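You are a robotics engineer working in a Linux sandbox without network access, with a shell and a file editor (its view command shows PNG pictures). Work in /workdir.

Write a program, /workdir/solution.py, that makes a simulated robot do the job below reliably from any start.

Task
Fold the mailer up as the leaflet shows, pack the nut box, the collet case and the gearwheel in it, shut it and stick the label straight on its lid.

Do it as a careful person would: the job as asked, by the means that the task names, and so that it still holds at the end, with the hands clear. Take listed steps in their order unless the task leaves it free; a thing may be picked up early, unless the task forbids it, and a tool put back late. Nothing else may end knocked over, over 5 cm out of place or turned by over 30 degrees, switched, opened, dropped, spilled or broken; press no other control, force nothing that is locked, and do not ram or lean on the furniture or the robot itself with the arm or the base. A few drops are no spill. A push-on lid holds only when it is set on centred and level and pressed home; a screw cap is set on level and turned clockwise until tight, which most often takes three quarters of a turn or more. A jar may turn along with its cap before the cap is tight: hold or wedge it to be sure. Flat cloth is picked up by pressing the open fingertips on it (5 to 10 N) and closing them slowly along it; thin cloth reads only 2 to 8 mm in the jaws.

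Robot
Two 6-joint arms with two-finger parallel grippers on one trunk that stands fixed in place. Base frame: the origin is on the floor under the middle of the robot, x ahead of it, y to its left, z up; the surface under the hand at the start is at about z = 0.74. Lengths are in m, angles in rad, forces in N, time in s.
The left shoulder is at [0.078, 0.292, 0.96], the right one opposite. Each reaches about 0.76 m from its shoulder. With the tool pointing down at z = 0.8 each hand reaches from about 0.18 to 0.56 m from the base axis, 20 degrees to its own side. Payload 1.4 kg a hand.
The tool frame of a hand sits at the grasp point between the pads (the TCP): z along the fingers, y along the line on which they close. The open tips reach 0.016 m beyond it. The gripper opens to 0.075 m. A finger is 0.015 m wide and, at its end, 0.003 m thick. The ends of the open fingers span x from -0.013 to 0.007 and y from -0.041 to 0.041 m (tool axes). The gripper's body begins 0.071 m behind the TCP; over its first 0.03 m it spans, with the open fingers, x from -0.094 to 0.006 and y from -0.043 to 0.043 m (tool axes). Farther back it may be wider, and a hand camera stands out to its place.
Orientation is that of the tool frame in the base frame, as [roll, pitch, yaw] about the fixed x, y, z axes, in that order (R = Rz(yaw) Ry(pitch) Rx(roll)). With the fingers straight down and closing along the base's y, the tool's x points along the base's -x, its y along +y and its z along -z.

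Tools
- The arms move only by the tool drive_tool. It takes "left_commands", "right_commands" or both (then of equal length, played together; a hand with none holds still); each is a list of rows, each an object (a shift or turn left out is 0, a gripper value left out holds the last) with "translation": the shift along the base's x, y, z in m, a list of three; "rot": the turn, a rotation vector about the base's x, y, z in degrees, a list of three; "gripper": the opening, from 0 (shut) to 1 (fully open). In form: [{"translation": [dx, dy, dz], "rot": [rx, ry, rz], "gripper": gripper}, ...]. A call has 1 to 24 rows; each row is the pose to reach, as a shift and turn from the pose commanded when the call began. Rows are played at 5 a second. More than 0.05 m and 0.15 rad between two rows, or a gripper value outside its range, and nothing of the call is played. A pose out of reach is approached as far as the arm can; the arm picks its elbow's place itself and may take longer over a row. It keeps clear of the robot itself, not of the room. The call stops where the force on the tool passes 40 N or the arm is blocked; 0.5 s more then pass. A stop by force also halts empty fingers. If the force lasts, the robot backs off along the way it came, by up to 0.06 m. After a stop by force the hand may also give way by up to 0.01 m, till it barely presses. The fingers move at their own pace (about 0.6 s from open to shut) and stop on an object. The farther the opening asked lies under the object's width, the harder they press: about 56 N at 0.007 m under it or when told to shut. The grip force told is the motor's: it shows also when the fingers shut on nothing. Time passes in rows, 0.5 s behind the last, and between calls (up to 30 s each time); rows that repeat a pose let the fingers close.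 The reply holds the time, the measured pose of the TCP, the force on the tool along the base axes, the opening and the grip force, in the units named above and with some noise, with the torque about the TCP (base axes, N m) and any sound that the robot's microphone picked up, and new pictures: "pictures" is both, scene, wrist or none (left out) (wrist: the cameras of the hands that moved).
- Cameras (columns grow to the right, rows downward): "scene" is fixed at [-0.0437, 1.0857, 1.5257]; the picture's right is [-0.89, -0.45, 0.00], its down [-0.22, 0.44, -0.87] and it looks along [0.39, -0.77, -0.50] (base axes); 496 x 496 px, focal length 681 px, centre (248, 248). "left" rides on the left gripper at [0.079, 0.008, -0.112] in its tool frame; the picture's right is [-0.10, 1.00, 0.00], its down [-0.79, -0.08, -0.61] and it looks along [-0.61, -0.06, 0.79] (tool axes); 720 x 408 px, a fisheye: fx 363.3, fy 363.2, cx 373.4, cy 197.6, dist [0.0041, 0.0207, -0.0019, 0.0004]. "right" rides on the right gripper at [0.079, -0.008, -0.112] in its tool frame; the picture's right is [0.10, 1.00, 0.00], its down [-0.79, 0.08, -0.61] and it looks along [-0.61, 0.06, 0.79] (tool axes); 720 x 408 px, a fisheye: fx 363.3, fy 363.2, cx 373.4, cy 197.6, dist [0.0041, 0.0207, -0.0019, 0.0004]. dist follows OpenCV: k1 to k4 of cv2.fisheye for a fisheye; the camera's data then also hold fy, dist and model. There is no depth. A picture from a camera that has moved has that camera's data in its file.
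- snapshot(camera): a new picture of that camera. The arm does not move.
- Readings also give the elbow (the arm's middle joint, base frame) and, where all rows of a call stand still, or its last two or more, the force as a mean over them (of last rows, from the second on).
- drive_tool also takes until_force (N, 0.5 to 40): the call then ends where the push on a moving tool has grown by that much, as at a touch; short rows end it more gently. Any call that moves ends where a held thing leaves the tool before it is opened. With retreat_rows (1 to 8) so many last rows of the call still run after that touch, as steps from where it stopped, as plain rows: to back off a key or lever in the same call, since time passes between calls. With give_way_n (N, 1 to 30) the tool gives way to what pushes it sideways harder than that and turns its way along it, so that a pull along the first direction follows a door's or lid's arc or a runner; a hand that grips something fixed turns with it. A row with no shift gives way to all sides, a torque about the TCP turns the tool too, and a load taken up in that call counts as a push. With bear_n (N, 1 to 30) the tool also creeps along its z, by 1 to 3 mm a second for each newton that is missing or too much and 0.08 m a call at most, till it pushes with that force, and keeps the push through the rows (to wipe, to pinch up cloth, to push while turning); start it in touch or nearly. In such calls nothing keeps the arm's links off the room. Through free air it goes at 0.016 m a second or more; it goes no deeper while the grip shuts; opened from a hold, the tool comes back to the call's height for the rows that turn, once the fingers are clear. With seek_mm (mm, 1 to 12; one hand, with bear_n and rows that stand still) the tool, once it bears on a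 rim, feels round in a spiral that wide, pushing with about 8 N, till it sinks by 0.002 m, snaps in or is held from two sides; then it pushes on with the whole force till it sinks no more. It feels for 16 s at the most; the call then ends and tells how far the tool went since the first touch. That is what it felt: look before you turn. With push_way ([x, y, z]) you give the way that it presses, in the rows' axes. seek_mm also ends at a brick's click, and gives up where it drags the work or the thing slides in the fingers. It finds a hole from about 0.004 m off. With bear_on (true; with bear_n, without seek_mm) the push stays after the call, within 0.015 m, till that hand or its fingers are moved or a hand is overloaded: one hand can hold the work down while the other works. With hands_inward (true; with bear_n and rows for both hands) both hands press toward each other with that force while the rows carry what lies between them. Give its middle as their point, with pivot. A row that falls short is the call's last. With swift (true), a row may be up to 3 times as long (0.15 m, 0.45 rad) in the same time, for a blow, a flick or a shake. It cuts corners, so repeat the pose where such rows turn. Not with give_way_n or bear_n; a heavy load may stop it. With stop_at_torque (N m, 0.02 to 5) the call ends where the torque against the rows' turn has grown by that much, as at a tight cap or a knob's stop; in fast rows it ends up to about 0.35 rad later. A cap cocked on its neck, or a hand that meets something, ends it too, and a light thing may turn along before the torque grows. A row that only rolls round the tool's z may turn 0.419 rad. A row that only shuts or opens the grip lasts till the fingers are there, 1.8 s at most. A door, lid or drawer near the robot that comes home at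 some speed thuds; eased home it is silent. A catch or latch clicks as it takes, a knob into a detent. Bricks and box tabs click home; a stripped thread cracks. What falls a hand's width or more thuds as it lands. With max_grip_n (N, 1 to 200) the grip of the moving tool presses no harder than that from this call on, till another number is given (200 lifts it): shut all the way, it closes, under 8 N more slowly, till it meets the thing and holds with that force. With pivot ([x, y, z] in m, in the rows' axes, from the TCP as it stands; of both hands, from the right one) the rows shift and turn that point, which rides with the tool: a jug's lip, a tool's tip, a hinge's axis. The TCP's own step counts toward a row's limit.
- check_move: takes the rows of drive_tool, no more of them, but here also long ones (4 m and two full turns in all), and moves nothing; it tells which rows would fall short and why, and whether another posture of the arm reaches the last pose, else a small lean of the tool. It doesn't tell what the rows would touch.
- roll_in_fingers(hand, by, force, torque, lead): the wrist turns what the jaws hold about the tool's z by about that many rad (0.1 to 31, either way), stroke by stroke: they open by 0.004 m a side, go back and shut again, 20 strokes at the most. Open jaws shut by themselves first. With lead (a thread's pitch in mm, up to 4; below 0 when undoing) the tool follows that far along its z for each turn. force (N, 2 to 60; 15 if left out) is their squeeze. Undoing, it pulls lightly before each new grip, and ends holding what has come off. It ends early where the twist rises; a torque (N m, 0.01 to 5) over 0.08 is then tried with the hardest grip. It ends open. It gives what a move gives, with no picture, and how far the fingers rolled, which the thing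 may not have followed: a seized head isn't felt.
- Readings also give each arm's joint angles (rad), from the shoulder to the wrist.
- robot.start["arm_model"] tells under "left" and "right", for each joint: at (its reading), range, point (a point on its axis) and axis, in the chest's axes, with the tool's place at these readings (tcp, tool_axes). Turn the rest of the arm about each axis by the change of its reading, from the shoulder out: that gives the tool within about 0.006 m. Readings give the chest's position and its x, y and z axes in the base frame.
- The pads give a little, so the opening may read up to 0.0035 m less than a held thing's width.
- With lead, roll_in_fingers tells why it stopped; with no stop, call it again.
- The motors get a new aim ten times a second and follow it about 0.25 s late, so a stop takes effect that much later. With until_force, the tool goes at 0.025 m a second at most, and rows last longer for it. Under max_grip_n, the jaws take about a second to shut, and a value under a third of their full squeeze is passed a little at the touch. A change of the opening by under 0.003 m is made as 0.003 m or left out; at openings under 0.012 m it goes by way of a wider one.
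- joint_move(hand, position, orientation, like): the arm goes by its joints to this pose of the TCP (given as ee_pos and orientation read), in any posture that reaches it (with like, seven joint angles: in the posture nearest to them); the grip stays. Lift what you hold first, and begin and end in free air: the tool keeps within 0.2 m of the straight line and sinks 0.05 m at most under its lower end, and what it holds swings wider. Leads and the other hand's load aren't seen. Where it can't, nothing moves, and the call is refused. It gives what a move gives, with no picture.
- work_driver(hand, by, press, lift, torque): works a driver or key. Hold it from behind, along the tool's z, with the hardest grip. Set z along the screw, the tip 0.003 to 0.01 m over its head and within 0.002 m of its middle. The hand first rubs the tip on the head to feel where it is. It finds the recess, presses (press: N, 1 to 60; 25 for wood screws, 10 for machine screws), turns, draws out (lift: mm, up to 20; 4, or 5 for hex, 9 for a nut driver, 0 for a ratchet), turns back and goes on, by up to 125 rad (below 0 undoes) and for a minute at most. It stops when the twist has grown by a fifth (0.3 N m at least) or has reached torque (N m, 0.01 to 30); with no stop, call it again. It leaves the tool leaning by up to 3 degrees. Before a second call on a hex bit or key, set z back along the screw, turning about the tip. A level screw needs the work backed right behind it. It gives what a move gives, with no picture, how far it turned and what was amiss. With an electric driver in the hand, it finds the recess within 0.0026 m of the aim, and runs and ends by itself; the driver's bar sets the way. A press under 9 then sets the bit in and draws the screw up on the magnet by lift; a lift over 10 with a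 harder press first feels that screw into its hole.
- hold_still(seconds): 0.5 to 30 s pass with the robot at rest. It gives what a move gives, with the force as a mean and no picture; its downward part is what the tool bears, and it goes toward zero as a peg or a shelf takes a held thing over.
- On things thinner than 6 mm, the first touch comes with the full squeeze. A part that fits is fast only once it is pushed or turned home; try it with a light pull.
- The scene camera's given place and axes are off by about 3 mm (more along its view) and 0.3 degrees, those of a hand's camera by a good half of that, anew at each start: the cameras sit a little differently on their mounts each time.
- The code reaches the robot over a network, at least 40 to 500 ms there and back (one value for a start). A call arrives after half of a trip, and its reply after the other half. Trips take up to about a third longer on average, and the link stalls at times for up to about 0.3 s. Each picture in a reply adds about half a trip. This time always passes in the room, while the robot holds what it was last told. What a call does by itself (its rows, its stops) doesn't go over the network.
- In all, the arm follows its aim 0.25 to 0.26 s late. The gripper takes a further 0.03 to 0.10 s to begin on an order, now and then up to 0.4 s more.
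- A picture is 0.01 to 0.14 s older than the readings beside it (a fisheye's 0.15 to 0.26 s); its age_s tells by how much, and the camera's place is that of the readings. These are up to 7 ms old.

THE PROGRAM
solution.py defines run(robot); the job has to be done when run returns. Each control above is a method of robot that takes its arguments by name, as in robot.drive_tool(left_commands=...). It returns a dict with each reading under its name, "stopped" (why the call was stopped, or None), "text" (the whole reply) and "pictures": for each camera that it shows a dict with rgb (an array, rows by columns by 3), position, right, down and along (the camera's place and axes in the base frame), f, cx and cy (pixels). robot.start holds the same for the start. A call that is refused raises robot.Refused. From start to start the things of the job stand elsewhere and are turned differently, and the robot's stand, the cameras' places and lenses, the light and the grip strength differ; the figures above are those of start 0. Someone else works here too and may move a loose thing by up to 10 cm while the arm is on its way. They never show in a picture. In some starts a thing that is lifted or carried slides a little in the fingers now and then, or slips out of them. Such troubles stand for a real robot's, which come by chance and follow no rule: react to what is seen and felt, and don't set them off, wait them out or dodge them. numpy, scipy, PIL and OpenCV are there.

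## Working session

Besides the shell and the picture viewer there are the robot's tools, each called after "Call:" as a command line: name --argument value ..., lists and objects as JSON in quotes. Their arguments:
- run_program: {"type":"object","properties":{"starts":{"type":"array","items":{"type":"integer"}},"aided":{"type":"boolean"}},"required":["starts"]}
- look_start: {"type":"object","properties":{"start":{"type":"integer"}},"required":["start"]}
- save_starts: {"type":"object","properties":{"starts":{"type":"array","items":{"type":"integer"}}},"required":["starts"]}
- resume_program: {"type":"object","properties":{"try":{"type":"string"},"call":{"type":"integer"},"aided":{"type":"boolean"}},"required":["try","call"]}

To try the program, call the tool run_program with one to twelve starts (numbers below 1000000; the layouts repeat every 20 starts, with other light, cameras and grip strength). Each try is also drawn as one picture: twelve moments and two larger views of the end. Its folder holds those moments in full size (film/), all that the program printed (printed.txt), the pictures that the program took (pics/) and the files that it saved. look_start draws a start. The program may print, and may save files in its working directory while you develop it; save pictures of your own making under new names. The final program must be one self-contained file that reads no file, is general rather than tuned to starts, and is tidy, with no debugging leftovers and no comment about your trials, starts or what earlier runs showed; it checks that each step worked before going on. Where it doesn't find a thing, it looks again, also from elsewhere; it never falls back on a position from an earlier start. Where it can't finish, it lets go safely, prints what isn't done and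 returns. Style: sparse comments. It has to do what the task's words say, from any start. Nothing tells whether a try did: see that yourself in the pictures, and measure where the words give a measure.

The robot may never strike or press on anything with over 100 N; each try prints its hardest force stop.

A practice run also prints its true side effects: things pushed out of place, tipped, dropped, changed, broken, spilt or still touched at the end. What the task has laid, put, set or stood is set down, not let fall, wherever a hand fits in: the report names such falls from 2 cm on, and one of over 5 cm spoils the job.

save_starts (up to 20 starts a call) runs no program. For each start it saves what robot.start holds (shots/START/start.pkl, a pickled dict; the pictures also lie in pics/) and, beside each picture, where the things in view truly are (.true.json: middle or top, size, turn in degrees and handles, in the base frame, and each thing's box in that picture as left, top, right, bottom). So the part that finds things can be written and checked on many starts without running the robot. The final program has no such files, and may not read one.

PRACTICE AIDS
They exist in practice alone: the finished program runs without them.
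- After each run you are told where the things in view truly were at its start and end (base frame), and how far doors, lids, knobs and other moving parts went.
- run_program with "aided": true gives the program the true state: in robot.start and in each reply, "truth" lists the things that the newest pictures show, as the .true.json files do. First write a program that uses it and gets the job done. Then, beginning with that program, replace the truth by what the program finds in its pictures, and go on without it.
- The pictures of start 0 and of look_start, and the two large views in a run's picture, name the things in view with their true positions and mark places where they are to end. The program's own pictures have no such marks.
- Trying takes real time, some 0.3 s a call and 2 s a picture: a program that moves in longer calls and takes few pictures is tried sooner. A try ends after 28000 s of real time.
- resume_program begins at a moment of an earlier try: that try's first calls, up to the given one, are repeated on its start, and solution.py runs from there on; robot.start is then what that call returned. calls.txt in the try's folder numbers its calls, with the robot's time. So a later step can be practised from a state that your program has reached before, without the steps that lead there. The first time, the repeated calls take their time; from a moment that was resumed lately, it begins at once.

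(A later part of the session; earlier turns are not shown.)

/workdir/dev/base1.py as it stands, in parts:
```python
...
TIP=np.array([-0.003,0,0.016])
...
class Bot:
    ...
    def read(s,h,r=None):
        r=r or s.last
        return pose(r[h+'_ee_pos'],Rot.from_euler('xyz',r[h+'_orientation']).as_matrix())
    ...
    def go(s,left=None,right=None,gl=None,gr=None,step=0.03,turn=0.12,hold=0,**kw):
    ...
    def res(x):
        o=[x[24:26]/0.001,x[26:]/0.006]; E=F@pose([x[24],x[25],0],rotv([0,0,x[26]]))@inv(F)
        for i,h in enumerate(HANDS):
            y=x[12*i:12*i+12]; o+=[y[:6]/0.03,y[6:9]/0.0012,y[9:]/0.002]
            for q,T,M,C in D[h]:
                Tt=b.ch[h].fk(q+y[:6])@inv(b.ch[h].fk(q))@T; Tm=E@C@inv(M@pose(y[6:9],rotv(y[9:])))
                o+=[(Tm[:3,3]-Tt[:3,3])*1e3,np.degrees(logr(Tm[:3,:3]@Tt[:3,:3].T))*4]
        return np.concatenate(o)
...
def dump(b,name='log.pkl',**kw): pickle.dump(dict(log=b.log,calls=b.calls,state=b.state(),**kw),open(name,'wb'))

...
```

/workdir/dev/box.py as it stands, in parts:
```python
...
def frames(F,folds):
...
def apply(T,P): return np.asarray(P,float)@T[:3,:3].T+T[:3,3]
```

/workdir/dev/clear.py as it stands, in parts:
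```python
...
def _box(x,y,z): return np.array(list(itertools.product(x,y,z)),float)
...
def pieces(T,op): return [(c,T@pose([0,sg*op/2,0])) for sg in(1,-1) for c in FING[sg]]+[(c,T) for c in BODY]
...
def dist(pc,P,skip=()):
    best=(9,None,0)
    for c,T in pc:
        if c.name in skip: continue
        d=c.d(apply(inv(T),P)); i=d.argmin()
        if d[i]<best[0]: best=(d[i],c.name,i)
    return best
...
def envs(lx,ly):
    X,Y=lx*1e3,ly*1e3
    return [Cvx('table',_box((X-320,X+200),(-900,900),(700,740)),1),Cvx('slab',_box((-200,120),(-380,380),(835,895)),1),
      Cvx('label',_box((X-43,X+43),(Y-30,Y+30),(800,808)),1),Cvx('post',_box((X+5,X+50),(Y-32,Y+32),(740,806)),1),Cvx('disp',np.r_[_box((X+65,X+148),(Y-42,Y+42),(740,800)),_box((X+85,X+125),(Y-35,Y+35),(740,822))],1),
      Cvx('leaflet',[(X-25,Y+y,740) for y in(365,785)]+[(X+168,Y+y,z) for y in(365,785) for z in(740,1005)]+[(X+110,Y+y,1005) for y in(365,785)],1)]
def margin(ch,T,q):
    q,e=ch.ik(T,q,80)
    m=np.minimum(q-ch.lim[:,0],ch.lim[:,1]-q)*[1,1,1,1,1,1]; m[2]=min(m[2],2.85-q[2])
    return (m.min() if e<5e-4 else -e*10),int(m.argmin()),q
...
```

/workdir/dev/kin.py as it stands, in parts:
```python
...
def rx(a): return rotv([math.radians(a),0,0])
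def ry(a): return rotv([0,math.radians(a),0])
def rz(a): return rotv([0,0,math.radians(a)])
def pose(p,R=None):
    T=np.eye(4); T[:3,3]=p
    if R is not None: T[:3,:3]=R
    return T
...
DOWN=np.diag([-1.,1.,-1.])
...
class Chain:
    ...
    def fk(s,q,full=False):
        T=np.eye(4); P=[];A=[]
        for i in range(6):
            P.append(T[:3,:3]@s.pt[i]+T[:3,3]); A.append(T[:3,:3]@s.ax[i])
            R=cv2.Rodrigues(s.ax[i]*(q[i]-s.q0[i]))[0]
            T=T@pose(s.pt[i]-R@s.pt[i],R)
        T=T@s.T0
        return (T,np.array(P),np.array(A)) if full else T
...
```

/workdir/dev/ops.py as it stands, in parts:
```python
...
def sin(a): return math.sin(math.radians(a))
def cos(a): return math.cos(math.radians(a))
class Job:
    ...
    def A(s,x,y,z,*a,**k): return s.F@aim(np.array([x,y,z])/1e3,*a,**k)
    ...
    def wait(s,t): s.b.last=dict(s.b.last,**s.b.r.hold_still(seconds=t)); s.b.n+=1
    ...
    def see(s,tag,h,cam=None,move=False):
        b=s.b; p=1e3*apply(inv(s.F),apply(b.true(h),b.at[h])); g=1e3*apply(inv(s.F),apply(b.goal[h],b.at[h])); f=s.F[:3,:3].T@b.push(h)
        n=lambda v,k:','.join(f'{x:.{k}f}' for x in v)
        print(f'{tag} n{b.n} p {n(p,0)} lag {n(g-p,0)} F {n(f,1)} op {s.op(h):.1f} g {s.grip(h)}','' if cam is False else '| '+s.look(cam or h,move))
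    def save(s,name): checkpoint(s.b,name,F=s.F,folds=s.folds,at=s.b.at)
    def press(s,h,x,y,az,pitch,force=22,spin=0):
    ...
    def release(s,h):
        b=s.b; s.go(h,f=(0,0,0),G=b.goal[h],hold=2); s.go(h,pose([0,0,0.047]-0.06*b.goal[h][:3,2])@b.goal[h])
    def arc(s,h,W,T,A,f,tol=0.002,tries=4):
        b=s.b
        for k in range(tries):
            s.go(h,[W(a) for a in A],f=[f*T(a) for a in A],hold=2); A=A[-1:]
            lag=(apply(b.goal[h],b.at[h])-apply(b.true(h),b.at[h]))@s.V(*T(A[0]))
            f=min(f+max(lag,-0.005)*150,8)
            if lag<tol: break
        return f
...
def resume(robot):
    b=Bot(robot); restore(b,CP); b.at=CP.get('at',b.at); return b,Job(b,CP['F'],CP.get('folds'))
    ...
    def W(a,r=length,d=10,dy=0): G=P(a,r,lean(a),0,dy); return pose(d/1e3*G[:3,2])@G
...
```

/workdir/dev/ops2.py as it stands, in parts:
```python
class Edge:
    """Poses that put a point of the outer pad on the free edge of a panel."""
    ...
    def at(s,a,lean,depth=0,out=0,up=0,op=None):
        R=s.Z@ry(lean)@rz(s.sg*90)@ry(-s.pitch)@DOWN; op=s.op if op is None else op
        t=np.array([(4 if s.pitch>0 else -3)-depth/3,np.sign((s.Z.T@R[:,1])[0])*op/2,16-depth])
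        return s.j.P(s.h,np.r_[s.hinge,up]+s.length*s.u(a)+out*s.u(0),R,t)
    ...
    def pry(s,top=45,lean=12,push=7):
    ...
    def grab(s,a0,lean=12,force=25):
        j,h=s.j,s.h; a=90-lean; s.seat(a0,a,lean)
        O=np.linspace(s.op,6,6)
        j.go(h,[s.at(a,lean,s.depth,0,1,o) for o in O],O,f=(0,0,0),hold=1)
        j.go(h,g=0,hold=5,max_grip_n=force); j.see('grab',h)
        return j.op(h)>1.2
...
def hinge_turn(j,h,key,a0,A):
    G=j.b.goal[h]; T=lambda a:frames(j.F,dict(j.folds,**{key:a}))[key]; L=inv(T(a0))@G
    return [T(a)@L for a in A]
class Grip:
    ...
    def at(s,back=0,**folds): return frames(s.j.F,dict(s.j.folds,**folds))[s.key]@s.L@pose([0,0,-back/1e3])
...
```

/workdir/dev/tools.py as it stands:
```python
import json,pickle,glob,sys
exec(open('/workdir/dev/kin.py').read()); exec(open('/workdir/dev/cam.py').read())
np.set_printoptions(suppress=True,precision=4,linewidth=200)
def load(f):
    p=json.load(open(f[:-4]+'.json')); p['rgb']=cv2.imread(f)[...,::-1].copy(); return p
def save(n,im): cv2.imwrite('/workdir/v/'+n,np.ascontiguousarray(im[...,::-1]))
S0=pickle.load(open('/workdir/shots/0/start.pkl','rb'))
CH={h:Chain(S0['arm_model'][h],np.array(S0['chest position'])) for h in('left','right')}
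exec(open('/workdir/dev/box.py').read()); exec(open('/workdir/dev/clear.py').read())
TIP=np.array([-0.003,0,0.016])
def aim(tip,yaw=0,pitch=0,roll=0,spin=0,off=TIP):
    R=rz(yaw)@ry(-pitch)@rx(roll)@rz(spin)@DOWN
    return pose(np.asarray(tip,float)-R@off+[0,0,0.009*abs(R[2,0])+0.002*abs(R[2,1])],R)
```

```bash
cd /workdir/dev; cat > e10.py <<'E'
def run(robot):
    b,j=resume(robot); h='right'
    j.go('left',pose([-0.035,0,0])@b.goal['left'],f=(0,0,-3),hold=2); j.go('left',b.goal['left'],f=(0,0,-6),hold=1); j.see('dragged','left',move=True)
    b.at[h]=np.array([0.004,0,0.016]); a=j.folds['back']; ex,ez=51.5+224*cos(a),1.5+224*sin(a); y=0
    P=lambda x,z,yaw,p:j.P(h,(x,y,z),rz(yaw)@ry(-p)@DOWN,np.array([4,0,16.]))
    j.go(h,[P(150,200,0,30),P(ex+12,ez+25,10,27)],0,max_grip_n=20); j.go(h,P(ex+25,ez-30,10,22),hold=1); j.see('behind',h,'scene'); j.save('h')
    for W in([(ex+8,ez-25,10,20),(ex-12,ez-5,10,18)],[(190,130,10,18),(150,150,10,16)],[(110,160,10,12),(70,155,20,8)],[(20,130,50,4),(5,110,80,0)],[(25,85,85,0),(52,55,85,0)],[(35,52,85,0),(22,45,85,0)],[(14,40,85,0)]):
        j.go(h,[P(*w) for w in W],step=0.015,hold=1); j.see(f' {W[-1]}',h,'scene')
    j.wait(8); j.see('held',h,'scene')
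    j.go(h,[P(40,55,85,0),P(75,58,85,0),P(110,70,85,0),P(120,150,60,10)],step=0.02); j.see('rest',h,'scene')
    j.save('d'); dump(b)
E
./mk ../runs/048_start9/cp_c.pkl e10.py
```

```text
(no output)
```

Call:
resume_program --try "048_start9" --call 131 --aided true

```text
start 9: the program crashed; ended at 219 s after 4 calls; force stops 0; side effects: spares box left inner is still touched; picture: runs/049_start9/film.png
truly, at the start (base frame, m): mailer middle [0.38, -0.086, 0.741], turned -84.0 degrees; nut box middle [0.446, 0.284, 0.748], turned 22.0 degrees; mailer inside top [0.384, -0.085, 0.743], turned -84.0 degrees; collet case middle [0.367, 0.377, 0.748], turned -94.0 degrees; gearwheel middle [0.304, 0.219, 0.748], turned -131.0 degrees; label middle [0.56, -0.28, 0.806], turned -90.0 degrees; mailer left inner wall middle [0.36, 0.1, 0.741], turned to -0.0 degrees (shut 90.0, open 0.0); mailer front wall middle [0.296, -0.095, 0.741], turned to 0.0 degrees (shut 90.0, open 0.0); mailer left wall top middle [0.364, 0.065, 0.741], turned to -0.0 degrees (shut 90.0, open 0.0); mailer left front ear middle [0.287, 0.007, 0.741], turned to -0.0 degrees (shut 90.0, open 0.0); mailer left outer wall middle [0.367, 0.03, 0.741], turned to -0.0 degrees (shut 90.0, open 0.0); mailer right front ear middle [0.308, -0.197, 0.741], turned to -0.0 degrees (shut 90.0, open 0.0); mailer left back ear middle [0.451, 0.025, 0.741], turned to 0.0 degrees (shut 90.0, open 0.0); mailer right outer wall middle [0.392, -0.201, 0.741], turned to -0.0 degrees (shut 90.0, open 0.0); mailer back wall middle [0.463, -0.077, 0.741], turned to -0.0 degrees (shut 90.0, open 0.0); leaflet middle [0.634, 0.293, 0.873], turned -91.0 degrees
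truly, at the end (base frame, m): mailer middle [0.338, -0.053, 0.748], turned -92.0 degrees; nut box middle [0.446, 0.284, 0.748], turned 22.0 degrees; mailer inside top [0.342, -0.053, 0.75], turned -92.0 degrees; collet case middle [0.367, 0.377, 0.748], turned -94.0 degrees; gearwheel middle [0.304, 0.219, 0.748], turned -131.0 degrees; label middle [0.56, -0.28, 0.806], turned -90.0 degrees; mailer left inner wall middle [0.34, 0.1, 0.778], turned to 90.5 degrees (shut 90.0, open 0.0); mailer tuck flap middle [0.545, -0.06, 0.867], turned to 0.0 degrees (shut 90.0, open 0.0); mailer left wall top middle [0.343, 0.098, 0.746], turned to 4.9 degrees (shut 90.0, open 0.0); mailer left outer wall middle [0.342, 0.063, 0.747], turned to -2.2 degrees (shut 90.0, open 0.0); mailer left front ear middle [0.259, 0.052, 0.742], turned to 1.4 degrees (shut 90.0, open 0.0); mailer left back ear middle [0.418, 0.047, 0.771], turned to 0.6 degrees (shut 90.0, open 0.0); mailer lid middle [0.482, -0.058, 0.821], turned to 0.5 degrees (shut 90.0, open 0.0); mailer right lid wing middle [0.468, -0.144, 0.836], turned to 54.2 degrees (shut 90.0, open 0.0); mailer left lid wing middle [0.485, 0.038, 0.821], turned to 0.2 degrees (shut 90.0, open 0.0); mailer front wall middle [0.255, -0.051, 0.741], turned to 1.1 degrees (shut 90.0, open 0.0)
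truly, parts that move: mailer left inner wall turns from 90 (shut) to 0 (open) degrees: -0 at the start, -0 to 94.1 on the way, 90.5 at the end; mailer front wall turns from 90 (shut) to 0 (open) degrees: 0 at the start, 0 to 1.1 on the way, 1.1 at the end; mailer left wall top turns from 90 (shut) to 0 (open) degrees: -0 at the start, -0 to 11.5 on the way, 4.9 at the end; mailer left front ear turns from 90 (shut) to 0 (open) degrees: -0 at the start, -0 to 2.1 on the way, 1.4 at the end; mailer left outer wall turns from 90 (shut) to 0 (open) degrees: -0 at the start, -2.2 to 4.7 on the way, -2.2 at the end; mailer right front ear turns from 90 (shut) to 0 (open) degrees: -0 at the start, -0 to -0 on the way, -0 at the end; mailer left back ear turns from 90 (shut) to 0 (open) degrees: 0 at the start, 0 to 0.8 on the way, 0.6 at the end; mailer right outer wall turns from 90 (shut) to 0 (open) degrees: -0 at the start, -0 to -0 on the way, -0 at the end
dragged n133 p -19,153,39 lag -19,3,-6 F -1.5,-0.4,-8.2 op 2.0 g 49.5 | M [0.338, -0.053, 0.748] -2 5 back 31 innerL 90 outerL -2 topL 5 wingR 54
  marginal right [ 0.5895 -0.0624  0.8983] 0.007
  TEXT 135 ["right hand out of reach, approached as far as the arm can: row 9 (row 9: the arm can't take that pose from this posture; short by 0.008 m and 0.017 rad)"]
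Traceback (most recent call last):
  File "solution.py", line 442, in run
    j.go(h,[P(150,200,0,30),P(ex+12,ez+25,10,27)],0,max_grip_n=20); j.go(h,P(ex+25,ez-30,10,22),hold=1); j.see('behind',h,'scene'); j.save('h')
                                                                    ~~~~^^^^^^^^^^^^^^^^^^^^^^^^^^^^^^^
  File "solution.py", line 286, in go
    return s.b.go(**a,**kw)
           ~~~~~~^^^^^^^^^^
  File "solution.py", line 188, in go
    return s.path(P,g,**kw)
           ~~~~~~^^^^^^^^^^
  File "solution.py", line 196, in path
    T[h],q[h]=s.tocmd(h,P[h][k],q[h],s.f[h]); s.goal[h]=P[h][k]
              ~~~~~~~^^^^^^^^^^^^^^^^^^^^^^^
  File "solution.py", line 173, in tocmd
    if e>8e-3: raise RuntimeError(f'unreachable {h} {G[:3,3]} {e:.3f} {q}')
               ^^^^^^^^^^^^^^^^^^^^^^^^^^^^^^^^^^^^^^^^^^^^^^^^^^^^^^^^^^^^
RuntimeError: unreachable right [ 0.5889 -0.0614  0.8814] 0.037 [0.4407 1.2067 0.3544 1.1503 1.7033 0.283 ]
```

```bash
cd /workdir/dev; cat > e10.py <<'E'
def wing_lift(j):
    b=j.b; h='right'
    j.press('left',150,10,-70,32)
    e=Edge(j,h,(178,-72.5),-90,55.5,15); e.pry(); e.grab(max(j.folds.get('wingR',0),8))
    j.go(h,hinge_turn(j,h,'wingR',78,[90]),hold=1)
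    j.release('left'); j.press('left',-10,45,-90,35,16); b.at[h]=TIP
    j.go(h,g=16,hold=2); j.go(h,j.A(175,-72.5,16,0,14),hold=1); j.go(h,g=0,hold=5,max_grip_n=7); j.see('wing',h)
    j.save('b')
    def W(a):
        p=apply(frames(np.eye(4),{'back':a})['back'],[0.175,-0.0725,0.025])*1e3
        return j.P(h,p,ry(-(14+28*min(a,80)/80))@DOWN,np.array([-3,0,8.]))
    T=lambda a:np.array([-sin(a),0,cos(a)])
    for A in([2,5,8,12,16,20,25,30],np.arange(35,61,5.),np.arange(65,91,5.)):
        j.go(h,[W(a) for a in A],f=[(1.5+a/60)*T(a) for a in A],hold=1); j.see(f' {A[-1]:.0f}',h)
    j.wait(8); j.see('held',h,'scene')
    j.go(h,[W(a) for a in(80,70,60,55)],f=[(0,0,0)],hold=1)
    j.go(h,g=50,hold=2); j.go(h,pose(-0.06*b.goal[h][:3,2])@b.goal[h],hold=1); j.see('rest',h,move=True)
def hook(j):
    b=j.b; h='right'
    j.release('left'); j.press('left',0,140,-90,30,20)
    j.save('c')
    b.at[h]=np.array([0.004,0,0.016]); a=j.folds['back']; ex,ez=51.5+224*cos(a),1.5+224*sin(a); y=0
    P=lambda x,z,yaw,p:j.P(h,(x,y,z),rz(yaw)@ry(-p)@DOWN,np.array([4,0,16.]))
    j.go(h,[P(120,215,10,35),P(ex+5,ez+20,20,36)],0,max_grip_n=20); j.go(h,P(ex+22,ez-22,20,32),hold=1); j.see('behind',h,'scene')
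    for W in([(ex+5,ez-25,20,28),(ex-20,ez-15,20,24)],[(150,160,20,22),(110,165,20,18)],[(70,160,30,12)],[(20,130,50,4),(5,110,80,0)],[(25,85,85,0),(52,55,85,0)],[(35,52,85,0),(22,45,85,0)],[(14,40,85,0)]):
        j.go(h,[P(*w) for w in W],step=0.015,hold=1); j.see(f' {W[-1]}',h,'scene')
    j.wait(8); j.see('held',h,'scene')
    j.go(h,[P(40,55,85,0),P(75,58,85,5),P(110,70,70,10),P(120,150,50,20)],step=0.02); j.see('rest',h,'scene')
def run(robot):
    b,j=resume(robot)
    j.go('right',j.A(100,-160,130,0,15),30)
    wing_lift(j); hook(j)
    j.save('d'); dump(b)
E
./mk ../runs/036_start9/cp_a.pkl e10.py
```

```text
(no output)
```

Call:
resume_program --try "036_start9" --call 44 --aided true

```text
start 9: the program ran to its end; ended at 189 s after 69 calls; force stops 0; side effects: spares box left roll is still touched; spares box flap is still touched; picture: runs/050_start9/film.png
truly, at the start (base frame, m): mailer middle [0.38, -0.086, 0.741], turned -84.0 degrees; nut box middle [0.446, 0.284, 0.748], turned 22.0 degrees; mailer inside top [0.384, -0.085, 0.743], turned -84.0 degrees; collet case middle [0.367, 0.377, 0.748], turned -94.0 degrees; gearwheel middle [0.304, 0.219, 0.748], turned -131.0 degrees; label middle [0.56, -0.28, 0.806], turned -90.0 degrees; mailer left inner wall middle [0.36, 0.1, 0.741], turned to -0.0 degrees (shut 90.0, open 0.0); mailer front wall middle [0.296, -0.095, 0.741], turned to 0.0 degrees (shut 90.0, open 0.0); mailer left wall top middle [0.364, 0.065, 0.741], turned to -0.0 degrees (shut 90.0, open 0.0); mailer left front ear middle [0.287, 0.007, 0.741], turned to -0.0 degrees (shut 90.0, open 0.0); mailer left outer wall middle [0.367, 0.03, 0.741], turned to -0.0 degrees (shut 90.0, open 0.0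); mailer right front ear middle [0.308, -0.197, 0.741], turned to -0.0 degrees (shut 90.0, open 0.0); mailer left back ear middle [0.451, 0.025, 0.741], turned to 0.0 degrees (shut 90.0, open 0.0); mailer right outer wall middle [0.392, -0.201, 0.741], turned to -0.0 degrees (shut 90.0, open 0.0); mailer back wall middle [0.463, -0.077, 0.741], turned to -0.0 degrees (shut 90.0, open 0.0); leaflet middle [0.634, 0.293, 0.873], turned -91.0 degrees
truly, at the end (base frame, m): mailer middle [0.348, -0.042, 0.742], turned -93.0 degrees; nut box middle [0.446, 0.284, 0.748], turned 22.0 degrees; mailer inside top [0.352, -0.043, 0.743], turned -93.0 degrees; collet case middle [0.367, 0.377, 0.748], turned -94.0 degrees; gearwheel middle [0.304, 0.219, 0.748], turned -131.0 degrees; label middle [0.56, -0.28, 0.806], turned -90.0 degrees; mailer left wall top middle [0.357, 0.109, 0.741], turned to 0.0 degrees (shut 90.0, open 0.0); mailer left inner wall middle [0.359, 0.144, 0.741], turned to 0.0 degrees (shut 90.0, open 0.0); mailer tuck flap middle [0.431, -0.047, 0.927], turned to 0.6 degrees (shut 90.0, open 0.0); mailer left outer wall middle [0.355, 0.073, 0.741], turned to -0.0 degrees (shut 90.0, open 0.0); mailer lid middle [0.431, -0.047, 0.849], turned to 28.4 degrees (shut 90.0, open 0.0); mailer left back ear middle [0.42, 0.056, 0.769], turned to 0.1 degrees (shut 90.0, open 0.0); mailer left front ear middle [0.272, 0.065, 0.742], turned to 0.1 degrees (shut 90.0, open 0.0); mailer left lid wing middle [0.441, 0.048, 0.848], turned to -9.9 degrees (shut 90.0, open 0.0); mailer right lid wing middle [0.408, -0.133, 0.848], turned to 51.4 degrees (shut 90.0, open 0.0); mailer back wall middle [0.415, -0.046, 0.77], turned to 61.4 degrees (shut 90.0, open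 0.0)
truly, parts that move: mailer left inner wall turns from 90 (shut) to 0 (open) degrees: -0 at the start, -0 to -0 on the way, 0 at the end; mailer front wall turns from 90 (shut) to 0 (open) degrees: 0 at the start, 0 to 0.3 on the way, 0.3 at the end; mailer left wall top turns from 90 (shut) to 0 (open) degrees: -0 at the start, -0 to -0 on the way, 0 at the end; mailer left front ear turns from 90 (shut) to 0 (open) degrees: -0 at the start, -0 to 0.1 on the way, 0.1 at the end; mailer left outer wall turns from 90 (shut) to 0 (open) degrees: -0 at the start, -0 to 0.1 on the way, -0 at the end; mailer right front ear turns from 90 (shut) to 0 (open) degrees: -0 at the start, -0 to -0 on the way, 0 at the end; mailer left back ear turns from 90 (shut) to 0 (open) degrees: 0 at the start, 0 to 0.1 on the way, 0.1 at the end; mailer right outer wall turns from 90 (shut) to 0 (open) degrees: -0 at the start, -0 to -0 on the way, 0 at the end
2
seat n61 p 172,-78,51 lag 6,-6,4 F -0.4,1.8,0.1 op 40.5 g 0.4 | M [0.35, -0.042, 0.742] -2 0 wingR 85
grab n64 p 174,-87,51 lag 4,3,4 F 0.2,0.2,0.9 op 2.4 g 25.3 | M [0.35, -0.042, 0.742] -2 0 wingR 79
hold [0.2, -0.4, 18.6] n71 p -15,50,7 lag 5,-5,1 F 0.7,-1.2,-17.8 op 0.0 g 28.5 
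wing n74 p 176,-73,21 lag -1,1,-3 F 0.1,0.3,-1.0 op 2.7 g 7.9 | M [0.35, -0.042, 0.741] -2 0 wingR 90
CHECKPOINT b 75
 30 n76 p 148,-73,80 lag -2,1,4 F -2.1,-0.4,3.8 op 2.7 g 7.4 | M [0.35, -0.042, 0.741] -2 0 back 23 lid 4 wingR 90
 60 n78 p 94,-74,119 lag -1,1,1 F -2.6,-0.0,2.1 op 2.7 g 8.1 | M [0.349, -0.042, 0.741] -3 0 back 52 lid 4 wingR 89
 90 n80 p 29,-72,127 lag -1,-1,-2 F -2.6,-0.0,-0.5 op 2.7 g 7.9 | M [0.349, -0.042, 0.741] -3 0 back 80 lid 4 wingR 89
held n82 p 29,-72,126 lag -1,-1,-1 F -2.6,0.0,-0.5 op 2.7 g 7.8 | M [0.348, -0.042, 0.741] -3 0 back 80 lid 4 wingR 89
rest n86 p 70,-72,166 lag 0,-1,1 F -0.1,-0.1,0.3 op 50.3 g 0.1 | M [0.349, -0.042, 0.741] -3 0 back 40 wingR 52
hold [-0.7, 0.9, 20.2] n92 p -4,145,5 lag 4,-5,2 F 0.3,-0.2,-20.0 op 0.0 g 28.5 
CHECKPOINT c 92
behind n94 p 245,-0,126 lag -0,0,-2 F -0.0,0.1,-0.3 op 0.0 g 23.5 | M [0.348, -0.042, 0.742] -3 0 back 40 wingR 52
 (202.3377058518342, 131.38091061034294, 20, 24) n96 p 218,0,141 lag -16,-0,-9 F -2.0,-0.1,-0.7 op 0.0 g 23.4 | M [0.348, -0.042, 0.742] -3 0 back 46 wingR 52
 (110, 165, 20, 18) n98 p 138,1,188 lag -28,-1,-23 F -2.2,1.1,-4.7 op 0.0 g 23.5 | M [0.348, -0.042, 0.741] -3 0 back 66 flap 2 lid 7 wingR 52
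 (70, 160, 30, 12) n100 p 83,3,177 lag -13,-3,-17 F -1.0,0.5,-4.9 op 0.0 g 23.2 | M [0.348, -0.042, 0.741] -3 0 back 76 flap 6 lid 13 wingR 52
 (5, 110, 80, 0) n102 p 23,8,133 lag -18,-8,-23 F -1.3,-0.2,-8.5 op 0.0 g 23.5 | M [0.348, -0.042, 0.741] -3 0 back 91 flap 2 lid 21 wingL -22 wingR 52
 (52, 55, 85, 0) n104 p 66,5,73 lag -14,-5,-18 F -1.0,0.0,-5.7 op 0.0 g 23.8 | M [0.348, -0.042, 0.741] -3 0 back 73 lid 44 wingL -7 wingR 52
 (22, 45, 85, 0) n106 p 58,8,73 lag -36,-8,-28 F -2.8,0.5,-8.7 op 0.0 g 24.0 | M [0.348, -0.042, 0.741] -3 0 back 78 lid 44 wingL -18 wingR 52
 (14, 40, 85, 0) n108 p 55,8,73 lag -41,-8,-33 F -3.2,0.8,-10.2 op 0.0 g 23.7 | M [0.348, -0.042, 0.741] -3 0 back 79 lid 44 wingL -22 wingR 52
held n110 p 55,8,73 lag -41,-8,-33 F -3.3,0.8,-10.1 op 0.0 g 23.7 | M [0.348, -0.042, 0.741] -3 0 back 79 lid 44 wingL -22 wingR 51
rest n112 p 120,2,148 lag 0,-2,2 F -0.1,-0.4,0.7 op 0.0 g 23.7 | M [0.348, -0.042, 0.742] -3 0 back 61 lid 28 wingL -10 wingR 51
CHECKPOINT d 113
```

```bash
cd /workdir/runs/050_start9/pics; python3 - <<'E'
import cv2,glob,numpy as np
fs=sorted(glob.glob('*scene.png'))[-10:]
print(fs)
ims=[cv2.resize(cv2.imread(f)[60:330,150:420],None,fx=1.3,fy=1.3,interpolation=cv2.INTER_CUBIC) for f in [fs[i] for i in(0,1,2,3,4,5,7,9)]]
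cv2.imwrite('/workdir/v/a.png',np.vstack([np.hstack(ims[:4]),np.hstack(ims[4:])]))
E
```

```text
['121_scene.png', '123_scene.png', '125_scene.png', '127_scene.png', '129_scene.png', '131_scene.png', '133_scene.png', '135_scene.png', '137_scene.png', '139_scene.png']
```

View /workdir/v/a.png

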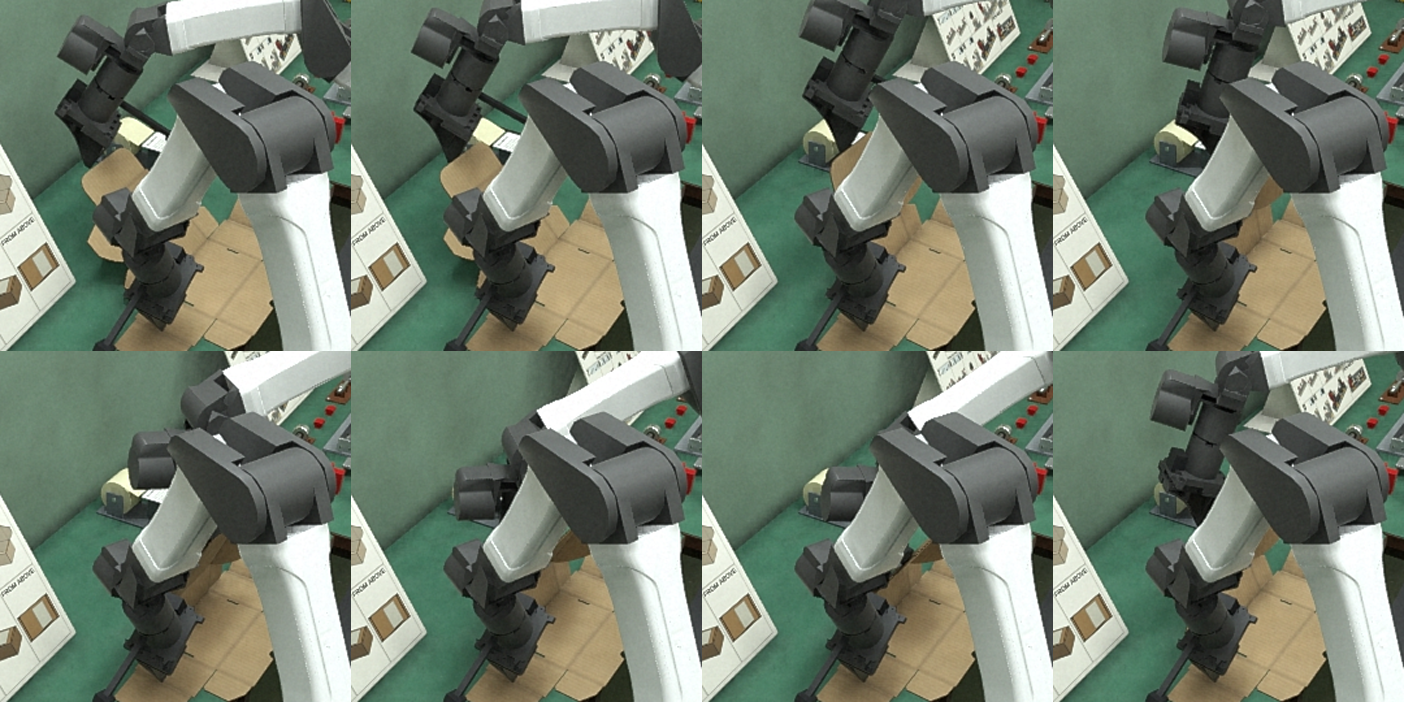

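```bash
cd /workdir/dev
cat > e11.py <<'E'
def hook(j):
    b=j.b; h='right'; a=j.folds['back']; y=15
    def P(r,t,yaw,p,d=0): return j.P(h,(51.5+r*cos(t),y,1.5+r*sin(t)),rz(yaw)@ry(-p)@DOWN,np.array([4,0,16.-d]))
    T=lambda a:np.array([-sin(a),0,cos(a)])
    j.go(h,[P(235,a+25,20,38),P(242,a+5,20,38)],0,max_grip_n=20); j.go(h,P(240,a,20,34,28),hold=1); j.see('behind',h,'scene')
    A=np.linspace(a,100,9); W=[P(222-(t-a)/20,t,20-(t-a)/4,np.interp(t,[a,75,100],[32,20,4]),28) for t in A]
    j.go(h,W[:5],f=[0.8*T(t) for t in A[:5]],step=0.03,hold=1); j.see(' half',h,'scene')
    j.go(h,W[5:],f=T(100),hold=1); j.see(' up',h,'scene')
    for Ws in([(192,110)],[(150,108),(105,112)],[(97,125)],[(75,122),(57,120)]):
        j.go(h,[P(r,t,0,0) for r,t in Ws],f=1.8*T(Ws[-1][1]),step=0.012,hold=1); j.see(f' {Ws[-1]}',h,'scene')
    f=j.arc(h,lambda t:P(57,t,0,0),T,[125,130,133],3); j.see(f' f {f:.1f}',h,'scene')
    j.wait(8); j.see('held',h,'scene')
    j.go(h,[P(58,115,0,0),P(65,95,0,0),P(90,80,0,0),P(130,75,0,5),P(190,75,0,15),P(235,78,10,25)],f=[(0,0,0)],step=0.02,hold=1); j.see('rest',h,'scene')
def run(robot):
    b,j=resume(robot)
    j.release('left'); j.press('left',0,170,-90,30,20); j.save('c')
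    hook(j)
    j.save('d'); dump(b)
E
./mk ../runs/050_start9/cp_c.pkl e11.py
```

```text
(no output)
```

Call:
resume_program --try "050_start9" --call 92 --aided true

```text
start 9: the program ran to its end; ended at 196 s after 26 calls; force stops 0; side effects: spares box left inner is still touched; spares box left dust is still touched; picture: runs/051_start9/film.png
truly, at the start (base frame, m): mailer middle [0.38, -0.086, 0.741], turned -84.0 degrees; nut box middle [0.446, 0.284, 0.748], turned 22.0 degrees; mailer inside top [0.384, -0.085, 0.743], turned -84.0 degrees; collet case middle [0.367, 0.377, 0.748], turned -94.0 degrees; gearwheel middle [0.304, 0.219, 0.748], turned -131.0 degrees; label middle [0.56, -0.28, 0.806], turned -90.0 degrees; mailer left inner wall middle [0.36, 0.1, 0.741], turned to -0.0 degrees (shut 90.0, open 0.0); mailer front wall middle [0.296, -0.095, 0.741], turned to 0.0 degrees (shut 90.0, open 0.0); mailer left wall top middle [0.364, 0.065, 0.741], turned to -0.0 degrees (shut 90.0, open 0.0); mailer left front ear middle [0.287, 0.007, 0.741], turned to -0.0 degrees (shut 90.0, open 0.0); mailer left outer wall middle [0.367, 0.03, 0.741], turned to -0.0 degrees (shut 90.0, open 0.0); mailer right front ear middle [0.308, -0.197, 0.741], turned to -0.0 degrees (shut 90.0, open 0.0); mailer left back ear middle [0.451, 0.025, 0.741], turned to 0.0 degrees (shut 90.0, open 0.0); mailer right outer wall middle [0.392, -0.201, 0.741], turned to -0.0 degrees (shut 90.0, open 0.0); mailer back wall middle [0.463, -0.077, 0.741], turned to -0.0 degrees (shut 90.0, open 0.0); leaflet middle [0.634, 0.293, 0.873], turned -91.0 degrees
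truly, at the end (base frame, m): mailer middle [0.348, -0.042, 0.742], turned -93.0 degrees; nut box middle [0.446, 0.284, 0.748], turned 22.0 degrees; mailer inside top [0.352, -0.043, 0.743], turned -93.0 degrees; collet case middle [0.367, 0.377, 0.748], turned -94.0 degrees; gearwheel middle [0.304, 0.219, 0.748], turned -131.0 degrees; label middle [0.56, -0.28, 0.806], turned -90.0 degrees; mailer left inner wall middle [0.359, 0.144, 0.741], turned to 0.3 degrees (shut 90.0, open 0.0); mailer left wall top middle [0.357, 0.109, 0.741], turned to -0.1 degrees (shut 90.0, open 0.0); mailer left outer wall middle [0.355, 0.073, 0.742], turned to -0.3 degrees (shut 90.0, open 0.0); mailer left back ear middle [0.39, 0.058, 0.769], turned to -1.3 degrees (shut 90.0, open 0.0); mailer left front ear middle [0.272, 0.065, 0.742], turned to 0.1 degrees (shut 90.0, open 0.0); mailer left lid wing middle [0.345, 0.054, 0.839], turned to 3.3 degrees (shut 90.0, open 0.0); mailer tuck flap middle [0.297, -0.04, 0.906], turned to 1.4 degrees (shut 90.0, open 0.0); mailer lid middle [0.34, -0.042, 0.84], turned to 2.6 degrees (shut 90.0, open 0.0); mailer back wall middle [0.383, -0.044, 0.77], turned to 120.1 degrees (shut 90.0, open 0.0); mailer front wall middle [0.265, -0.038, 0.742], turned to 0.3 degrees (shut 90.0, open 0.0)
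truly, parts that move: mailer left inner wall turns from 90 (shut) to 0 (open) degrees: -0 at the start, -0 to 0.3 on the way, 0.3 at the end; mailer front wall turns from 90 (shut) to 0 (open) degrees: 0 at the start, 0 to 0.3 on the way, 0.3 at the end; mailer left wall top turns from 90 (shut) to 0 (open) degrees: -0 at the start, -0.2 to -0 on the way, -0.1 at the end; mailer left front ear turns from 90 (shut) to 0 (open) degrees: -0 at the start, -0 to 0.1 on the way, 0.1 at the end; mailer left outer wall turns from 90 (shut) to 0 (open) degrees: -0 at the start, -0.3 to 0.1 on the way, -0.3 at the end; mailer right front ear turns from 90 (shut) to 0 (open) degrees: -0 at the start, -0 to -0 on the way, 0 at the end; mailer left back ear turns from 90 (shut) to 0 (open) degrees: 0 at the start, -2.2 to 0.1 on the way, -1.3 at the end; mailer right outer wall turns from 90 (shut) to 0 (open) degrees: -0 at the start, -0 to -0 on the way, 0 at the end
hold [-0.7, 0.0, 19.0] n97 p -4,174,5 lag 4,-4,2 F 0.3,0.0,-19.6 op 0.0 g 28.3 
CHECKPOINT c 97
behind n99 p 236,16,159 lag -1,-1,-2 F -0.1,-0.0,-0.3 op 0.0 g 23.8 | M [0.348, -0.042, 0.742] -3 0 back 40 wingR 52
 half n101 p 129,16,213 lag -3,-1,-5 F -1.1,-0.0,-0.8 op 0.0 g 23.7 | M [0.348, -0.042, 0.741] -3 0 back 67 lid 5 wingR 52
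 up n103 p 13,13,216 lag 0,2,2 F -1.0,0.2,0.4 op 0.0 g 23.7 | M [0.348, -0.042, 0.742] -3 0 back 96 flap 2 lid 8 wingR 52
 (192, 110) n105 p -19,13,182 lag 5,2,-0 F -0.9,0.3,-0.6 op 0.0 g 24.1 | M [0.348, -0.042, 0.742] -3 0 back 106 flap 2 lid 8 wingL -2 wingR 52
 (105, 112) n107 p 3,13,98 lag 10,2,1 F -0.3,-0.1,-0.1 op 0.0 g 23.8 | M [0.348, -0.042, 0.742] -3 0 back 115 lid 6 wingL -3 wingR 52
 (97, 125) n109 p -8,14,80 lag 4,1,1 F -0.8,-0.1,-0.7 op 0.0 g 23.0 | M [0.348, -0.042, 0.741] -3 0 back 125 lid 5 wingR 52
 (57, 120) n111 p 16,14,54 lag 7,1,-3 F -0.8,0.1,-2.0 op 0.0 g 23.5 | M [0.348, -0.042, 0.741] -3 0 back 124 lid 3 wingR 52
 f 2.3 n113 p 4,13,45 lag 8,2,-2 F -0.9,0.2,-3.0 op 0.0 g 23.5 | M [0.348, -0.042, 0.741] -3 0 back 136 beL -2 lid 3 wingR 52
held n115 p 4,13,45 lag 9,2,-2 F -0.9,0.2,-3.0 op 0.0 g 23.9 | M [0.348, -0.042, 0.741] -3 0 back 136 beL -2 lid 3 wingR 52
rest n117 p 101,15,230 lag -1,0,2 F 0.1,-0.1,0.5 op 0.0 g 23.7 | M [0.348, -0.042, 0.742] -3 0 back 120 lid 3 wingL 3
CHECKPOINT d 118
```

```bash
cd /workdir/dev
cat > srch.py <<'E'
__name__='x'
exec(open('lay.py').read())
from scipy.optimize import minimize
def sin(a): return math.sin(math.radians(a))
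def cos(a): return math.cos(math.radians(a))
def world(lx,ly,xc=0.345,dy=0.215):
    F=pose([xc,ly+dy,0.74]); env=envs(lx,ly)+[Cvx('items',_box((xc*1e3-110,xc*1e3+150),((ly+dy)*1e3+235,(ly+dy)*1e3+480),(740,758)),1)]
    return F,env
def ori(az,p,sp,roll=0): return rz(az)@ry(-p)@rx(roll)@rz(sp)@DOWN
def cloudof(F,folds,keys=None):
    T=frames(F,folds); K=[k for k in GRID if keys is None or k in keys]
    return np.concatenate([[k]*len(GRID[k][::2]) for k in K]),np.concatenate([apply(T[k],GRID[k][::2]) for k in K])
def body(T,ch,q):
    _,P,A=ch.fk(q,True); w=P[4]
    return (w[0]-0.185) if abs(w[1])<0.36 else 0.1
def score(h,T,op,B,names,env,skip=('tip',)):
    pc=pieces(T,op); d,n,i=dist(pc,B,skip); o={'box':(d*1e3-1.5,f'{n}-{names[i]}')}
    P=np.concatenate([apply(Tk,c.P[::3]) for c,Tk in pc if c.name not in('tip','fing')]+[apply(Tk,c.V) for c,Tk in pc if c.name not in('tip','fing')]); d,n,i=dist([(c,np.eye(4)) for c in env],P); o['env']=(d*1e3,n)
    m,j,q=margin(CH[h],T,CH[h].q0); o['ik']=(math.degrees(m),f'j{j+1}'); o['body']=(body(T,CH[h],q)*1e3,'')
    return o
E
cat > an8.py <<'E'
exec(open('srch.py').read())
for h,sg,n in(('right',-1,'R'),('left',1,'L')):
  for w in(0,40,90,135):
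    folds={'front':80,'back':84,'innerR':46,'innerL':46,'back ear'+n:w}; res=[]
    W=[world(0.46,-0.18,0.32),world(0.56,-0.38)]; C=[cloudof(F,folds,[k for k in GRID if k!='back ear'+n]) for F,_ in W]
    pl=np.array([0.0515+0.035,sg*(0.080+(0.040 if w<90 else 0.036)),-0.003])
    for az in(0,20,40,60,80,100):
      for p in(0,15,30,45,58):
        for sp in(-90,-60,-30,0,30,60,90):
          if p==0 and az not in(0,100): continue
          R=ori(-sg*az,p,-sg*sp); Te=frames(np.eye(4),folds)['back ear'+n]; d=Te[:3,:3].T@R[:,2]
          if d[2]<-0.45: continue
          sc=[]
          for (F,env),(names,B) in zip(W,C):
            T=pose(apply(F@Te,pl)-R@TIP,R); o=score(h,T,0,B,names,env); sc.append(min((v[0],k+':'+v[1]) for k,v in o.items()))
            if sc[-1][0]<0: break
          res.append((min(sc),az,p,sp))
    res.sort(reverse=True); print(h,w,[f'{r[1]},{r[2]},{r[3]}: {r[0][0]:.0f} {r[0][1]}' for r in res[:5]],flush=True)
E
time python3 an8.py
```

```text
right 0 ['60,45,-60: 4 box:rail-wingR', '80,45,-60: 4 box:rail-wingR', '80,58,-30: 3 box:root-wingR', '100,58,30: -1 env:post', '100,45,-60: -2 env:label']
right 40 ['20,30,-90: 15 ik:j6', '60,45,30: 14 ik:j3', '40,30,60: 14 box:rail-wingR', '20,30,60: 12 box:rail-lid', '40,45,-60: 12 ik:j3']
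right 90 ['0,15,90: 15 box:rail-lid', '60,30,30: 14 box:rail-wingR', '60,45,30: 14 ik:j3', '20,15,90: 13 box:rail-wingR', '40,30,60: 11 ik:j3']
right 135 ['0,30,90: 15 ik:j3', '20,30,60: 14 ik:j3', '40,30,60: 13 ik:j3', '0,15,90: 10 box:rail-wingR', '60,30,60: 9 box:rail-wingR']
left 0 ['60,45,60: 9 box:rail-wingL', '60,45,-90: 6 box:rail-innerL', '60,45,-60: 4 box:rail-wingL', '80,45,-60: 4 box:rail-wingL', '80,58,-60: 3 box:rail-innerL']
left 40 ['40,30,60: 14 box:rail-wingL', '20,30,60: 12 box:rail-lid', '20,30,90: 11 box:rail-front', '80,45,30: 9 box:rail-wingL', '60,45,30: 9 ik:j3']
left 90 ['40,30,60: 17 ik:j3', '0,15,90: 15 box:rail-lid', '60,30,30: 14 box:rail-wingL', '60,30,60: 14 box:rail-wingL', '0,45,0: 14 ik:j3']
left 135 ['0,30,90: 19 box:rail-front', '20,30,60: 17 box:rail-front earL', '40,30,60: 15 box:rail-wingL', '0,58,0: 12 ik:j3', '0,45,0: 10 box:root-lid']
real	0m10.937s
user	0m10.547s
sys	0m0.174s
```

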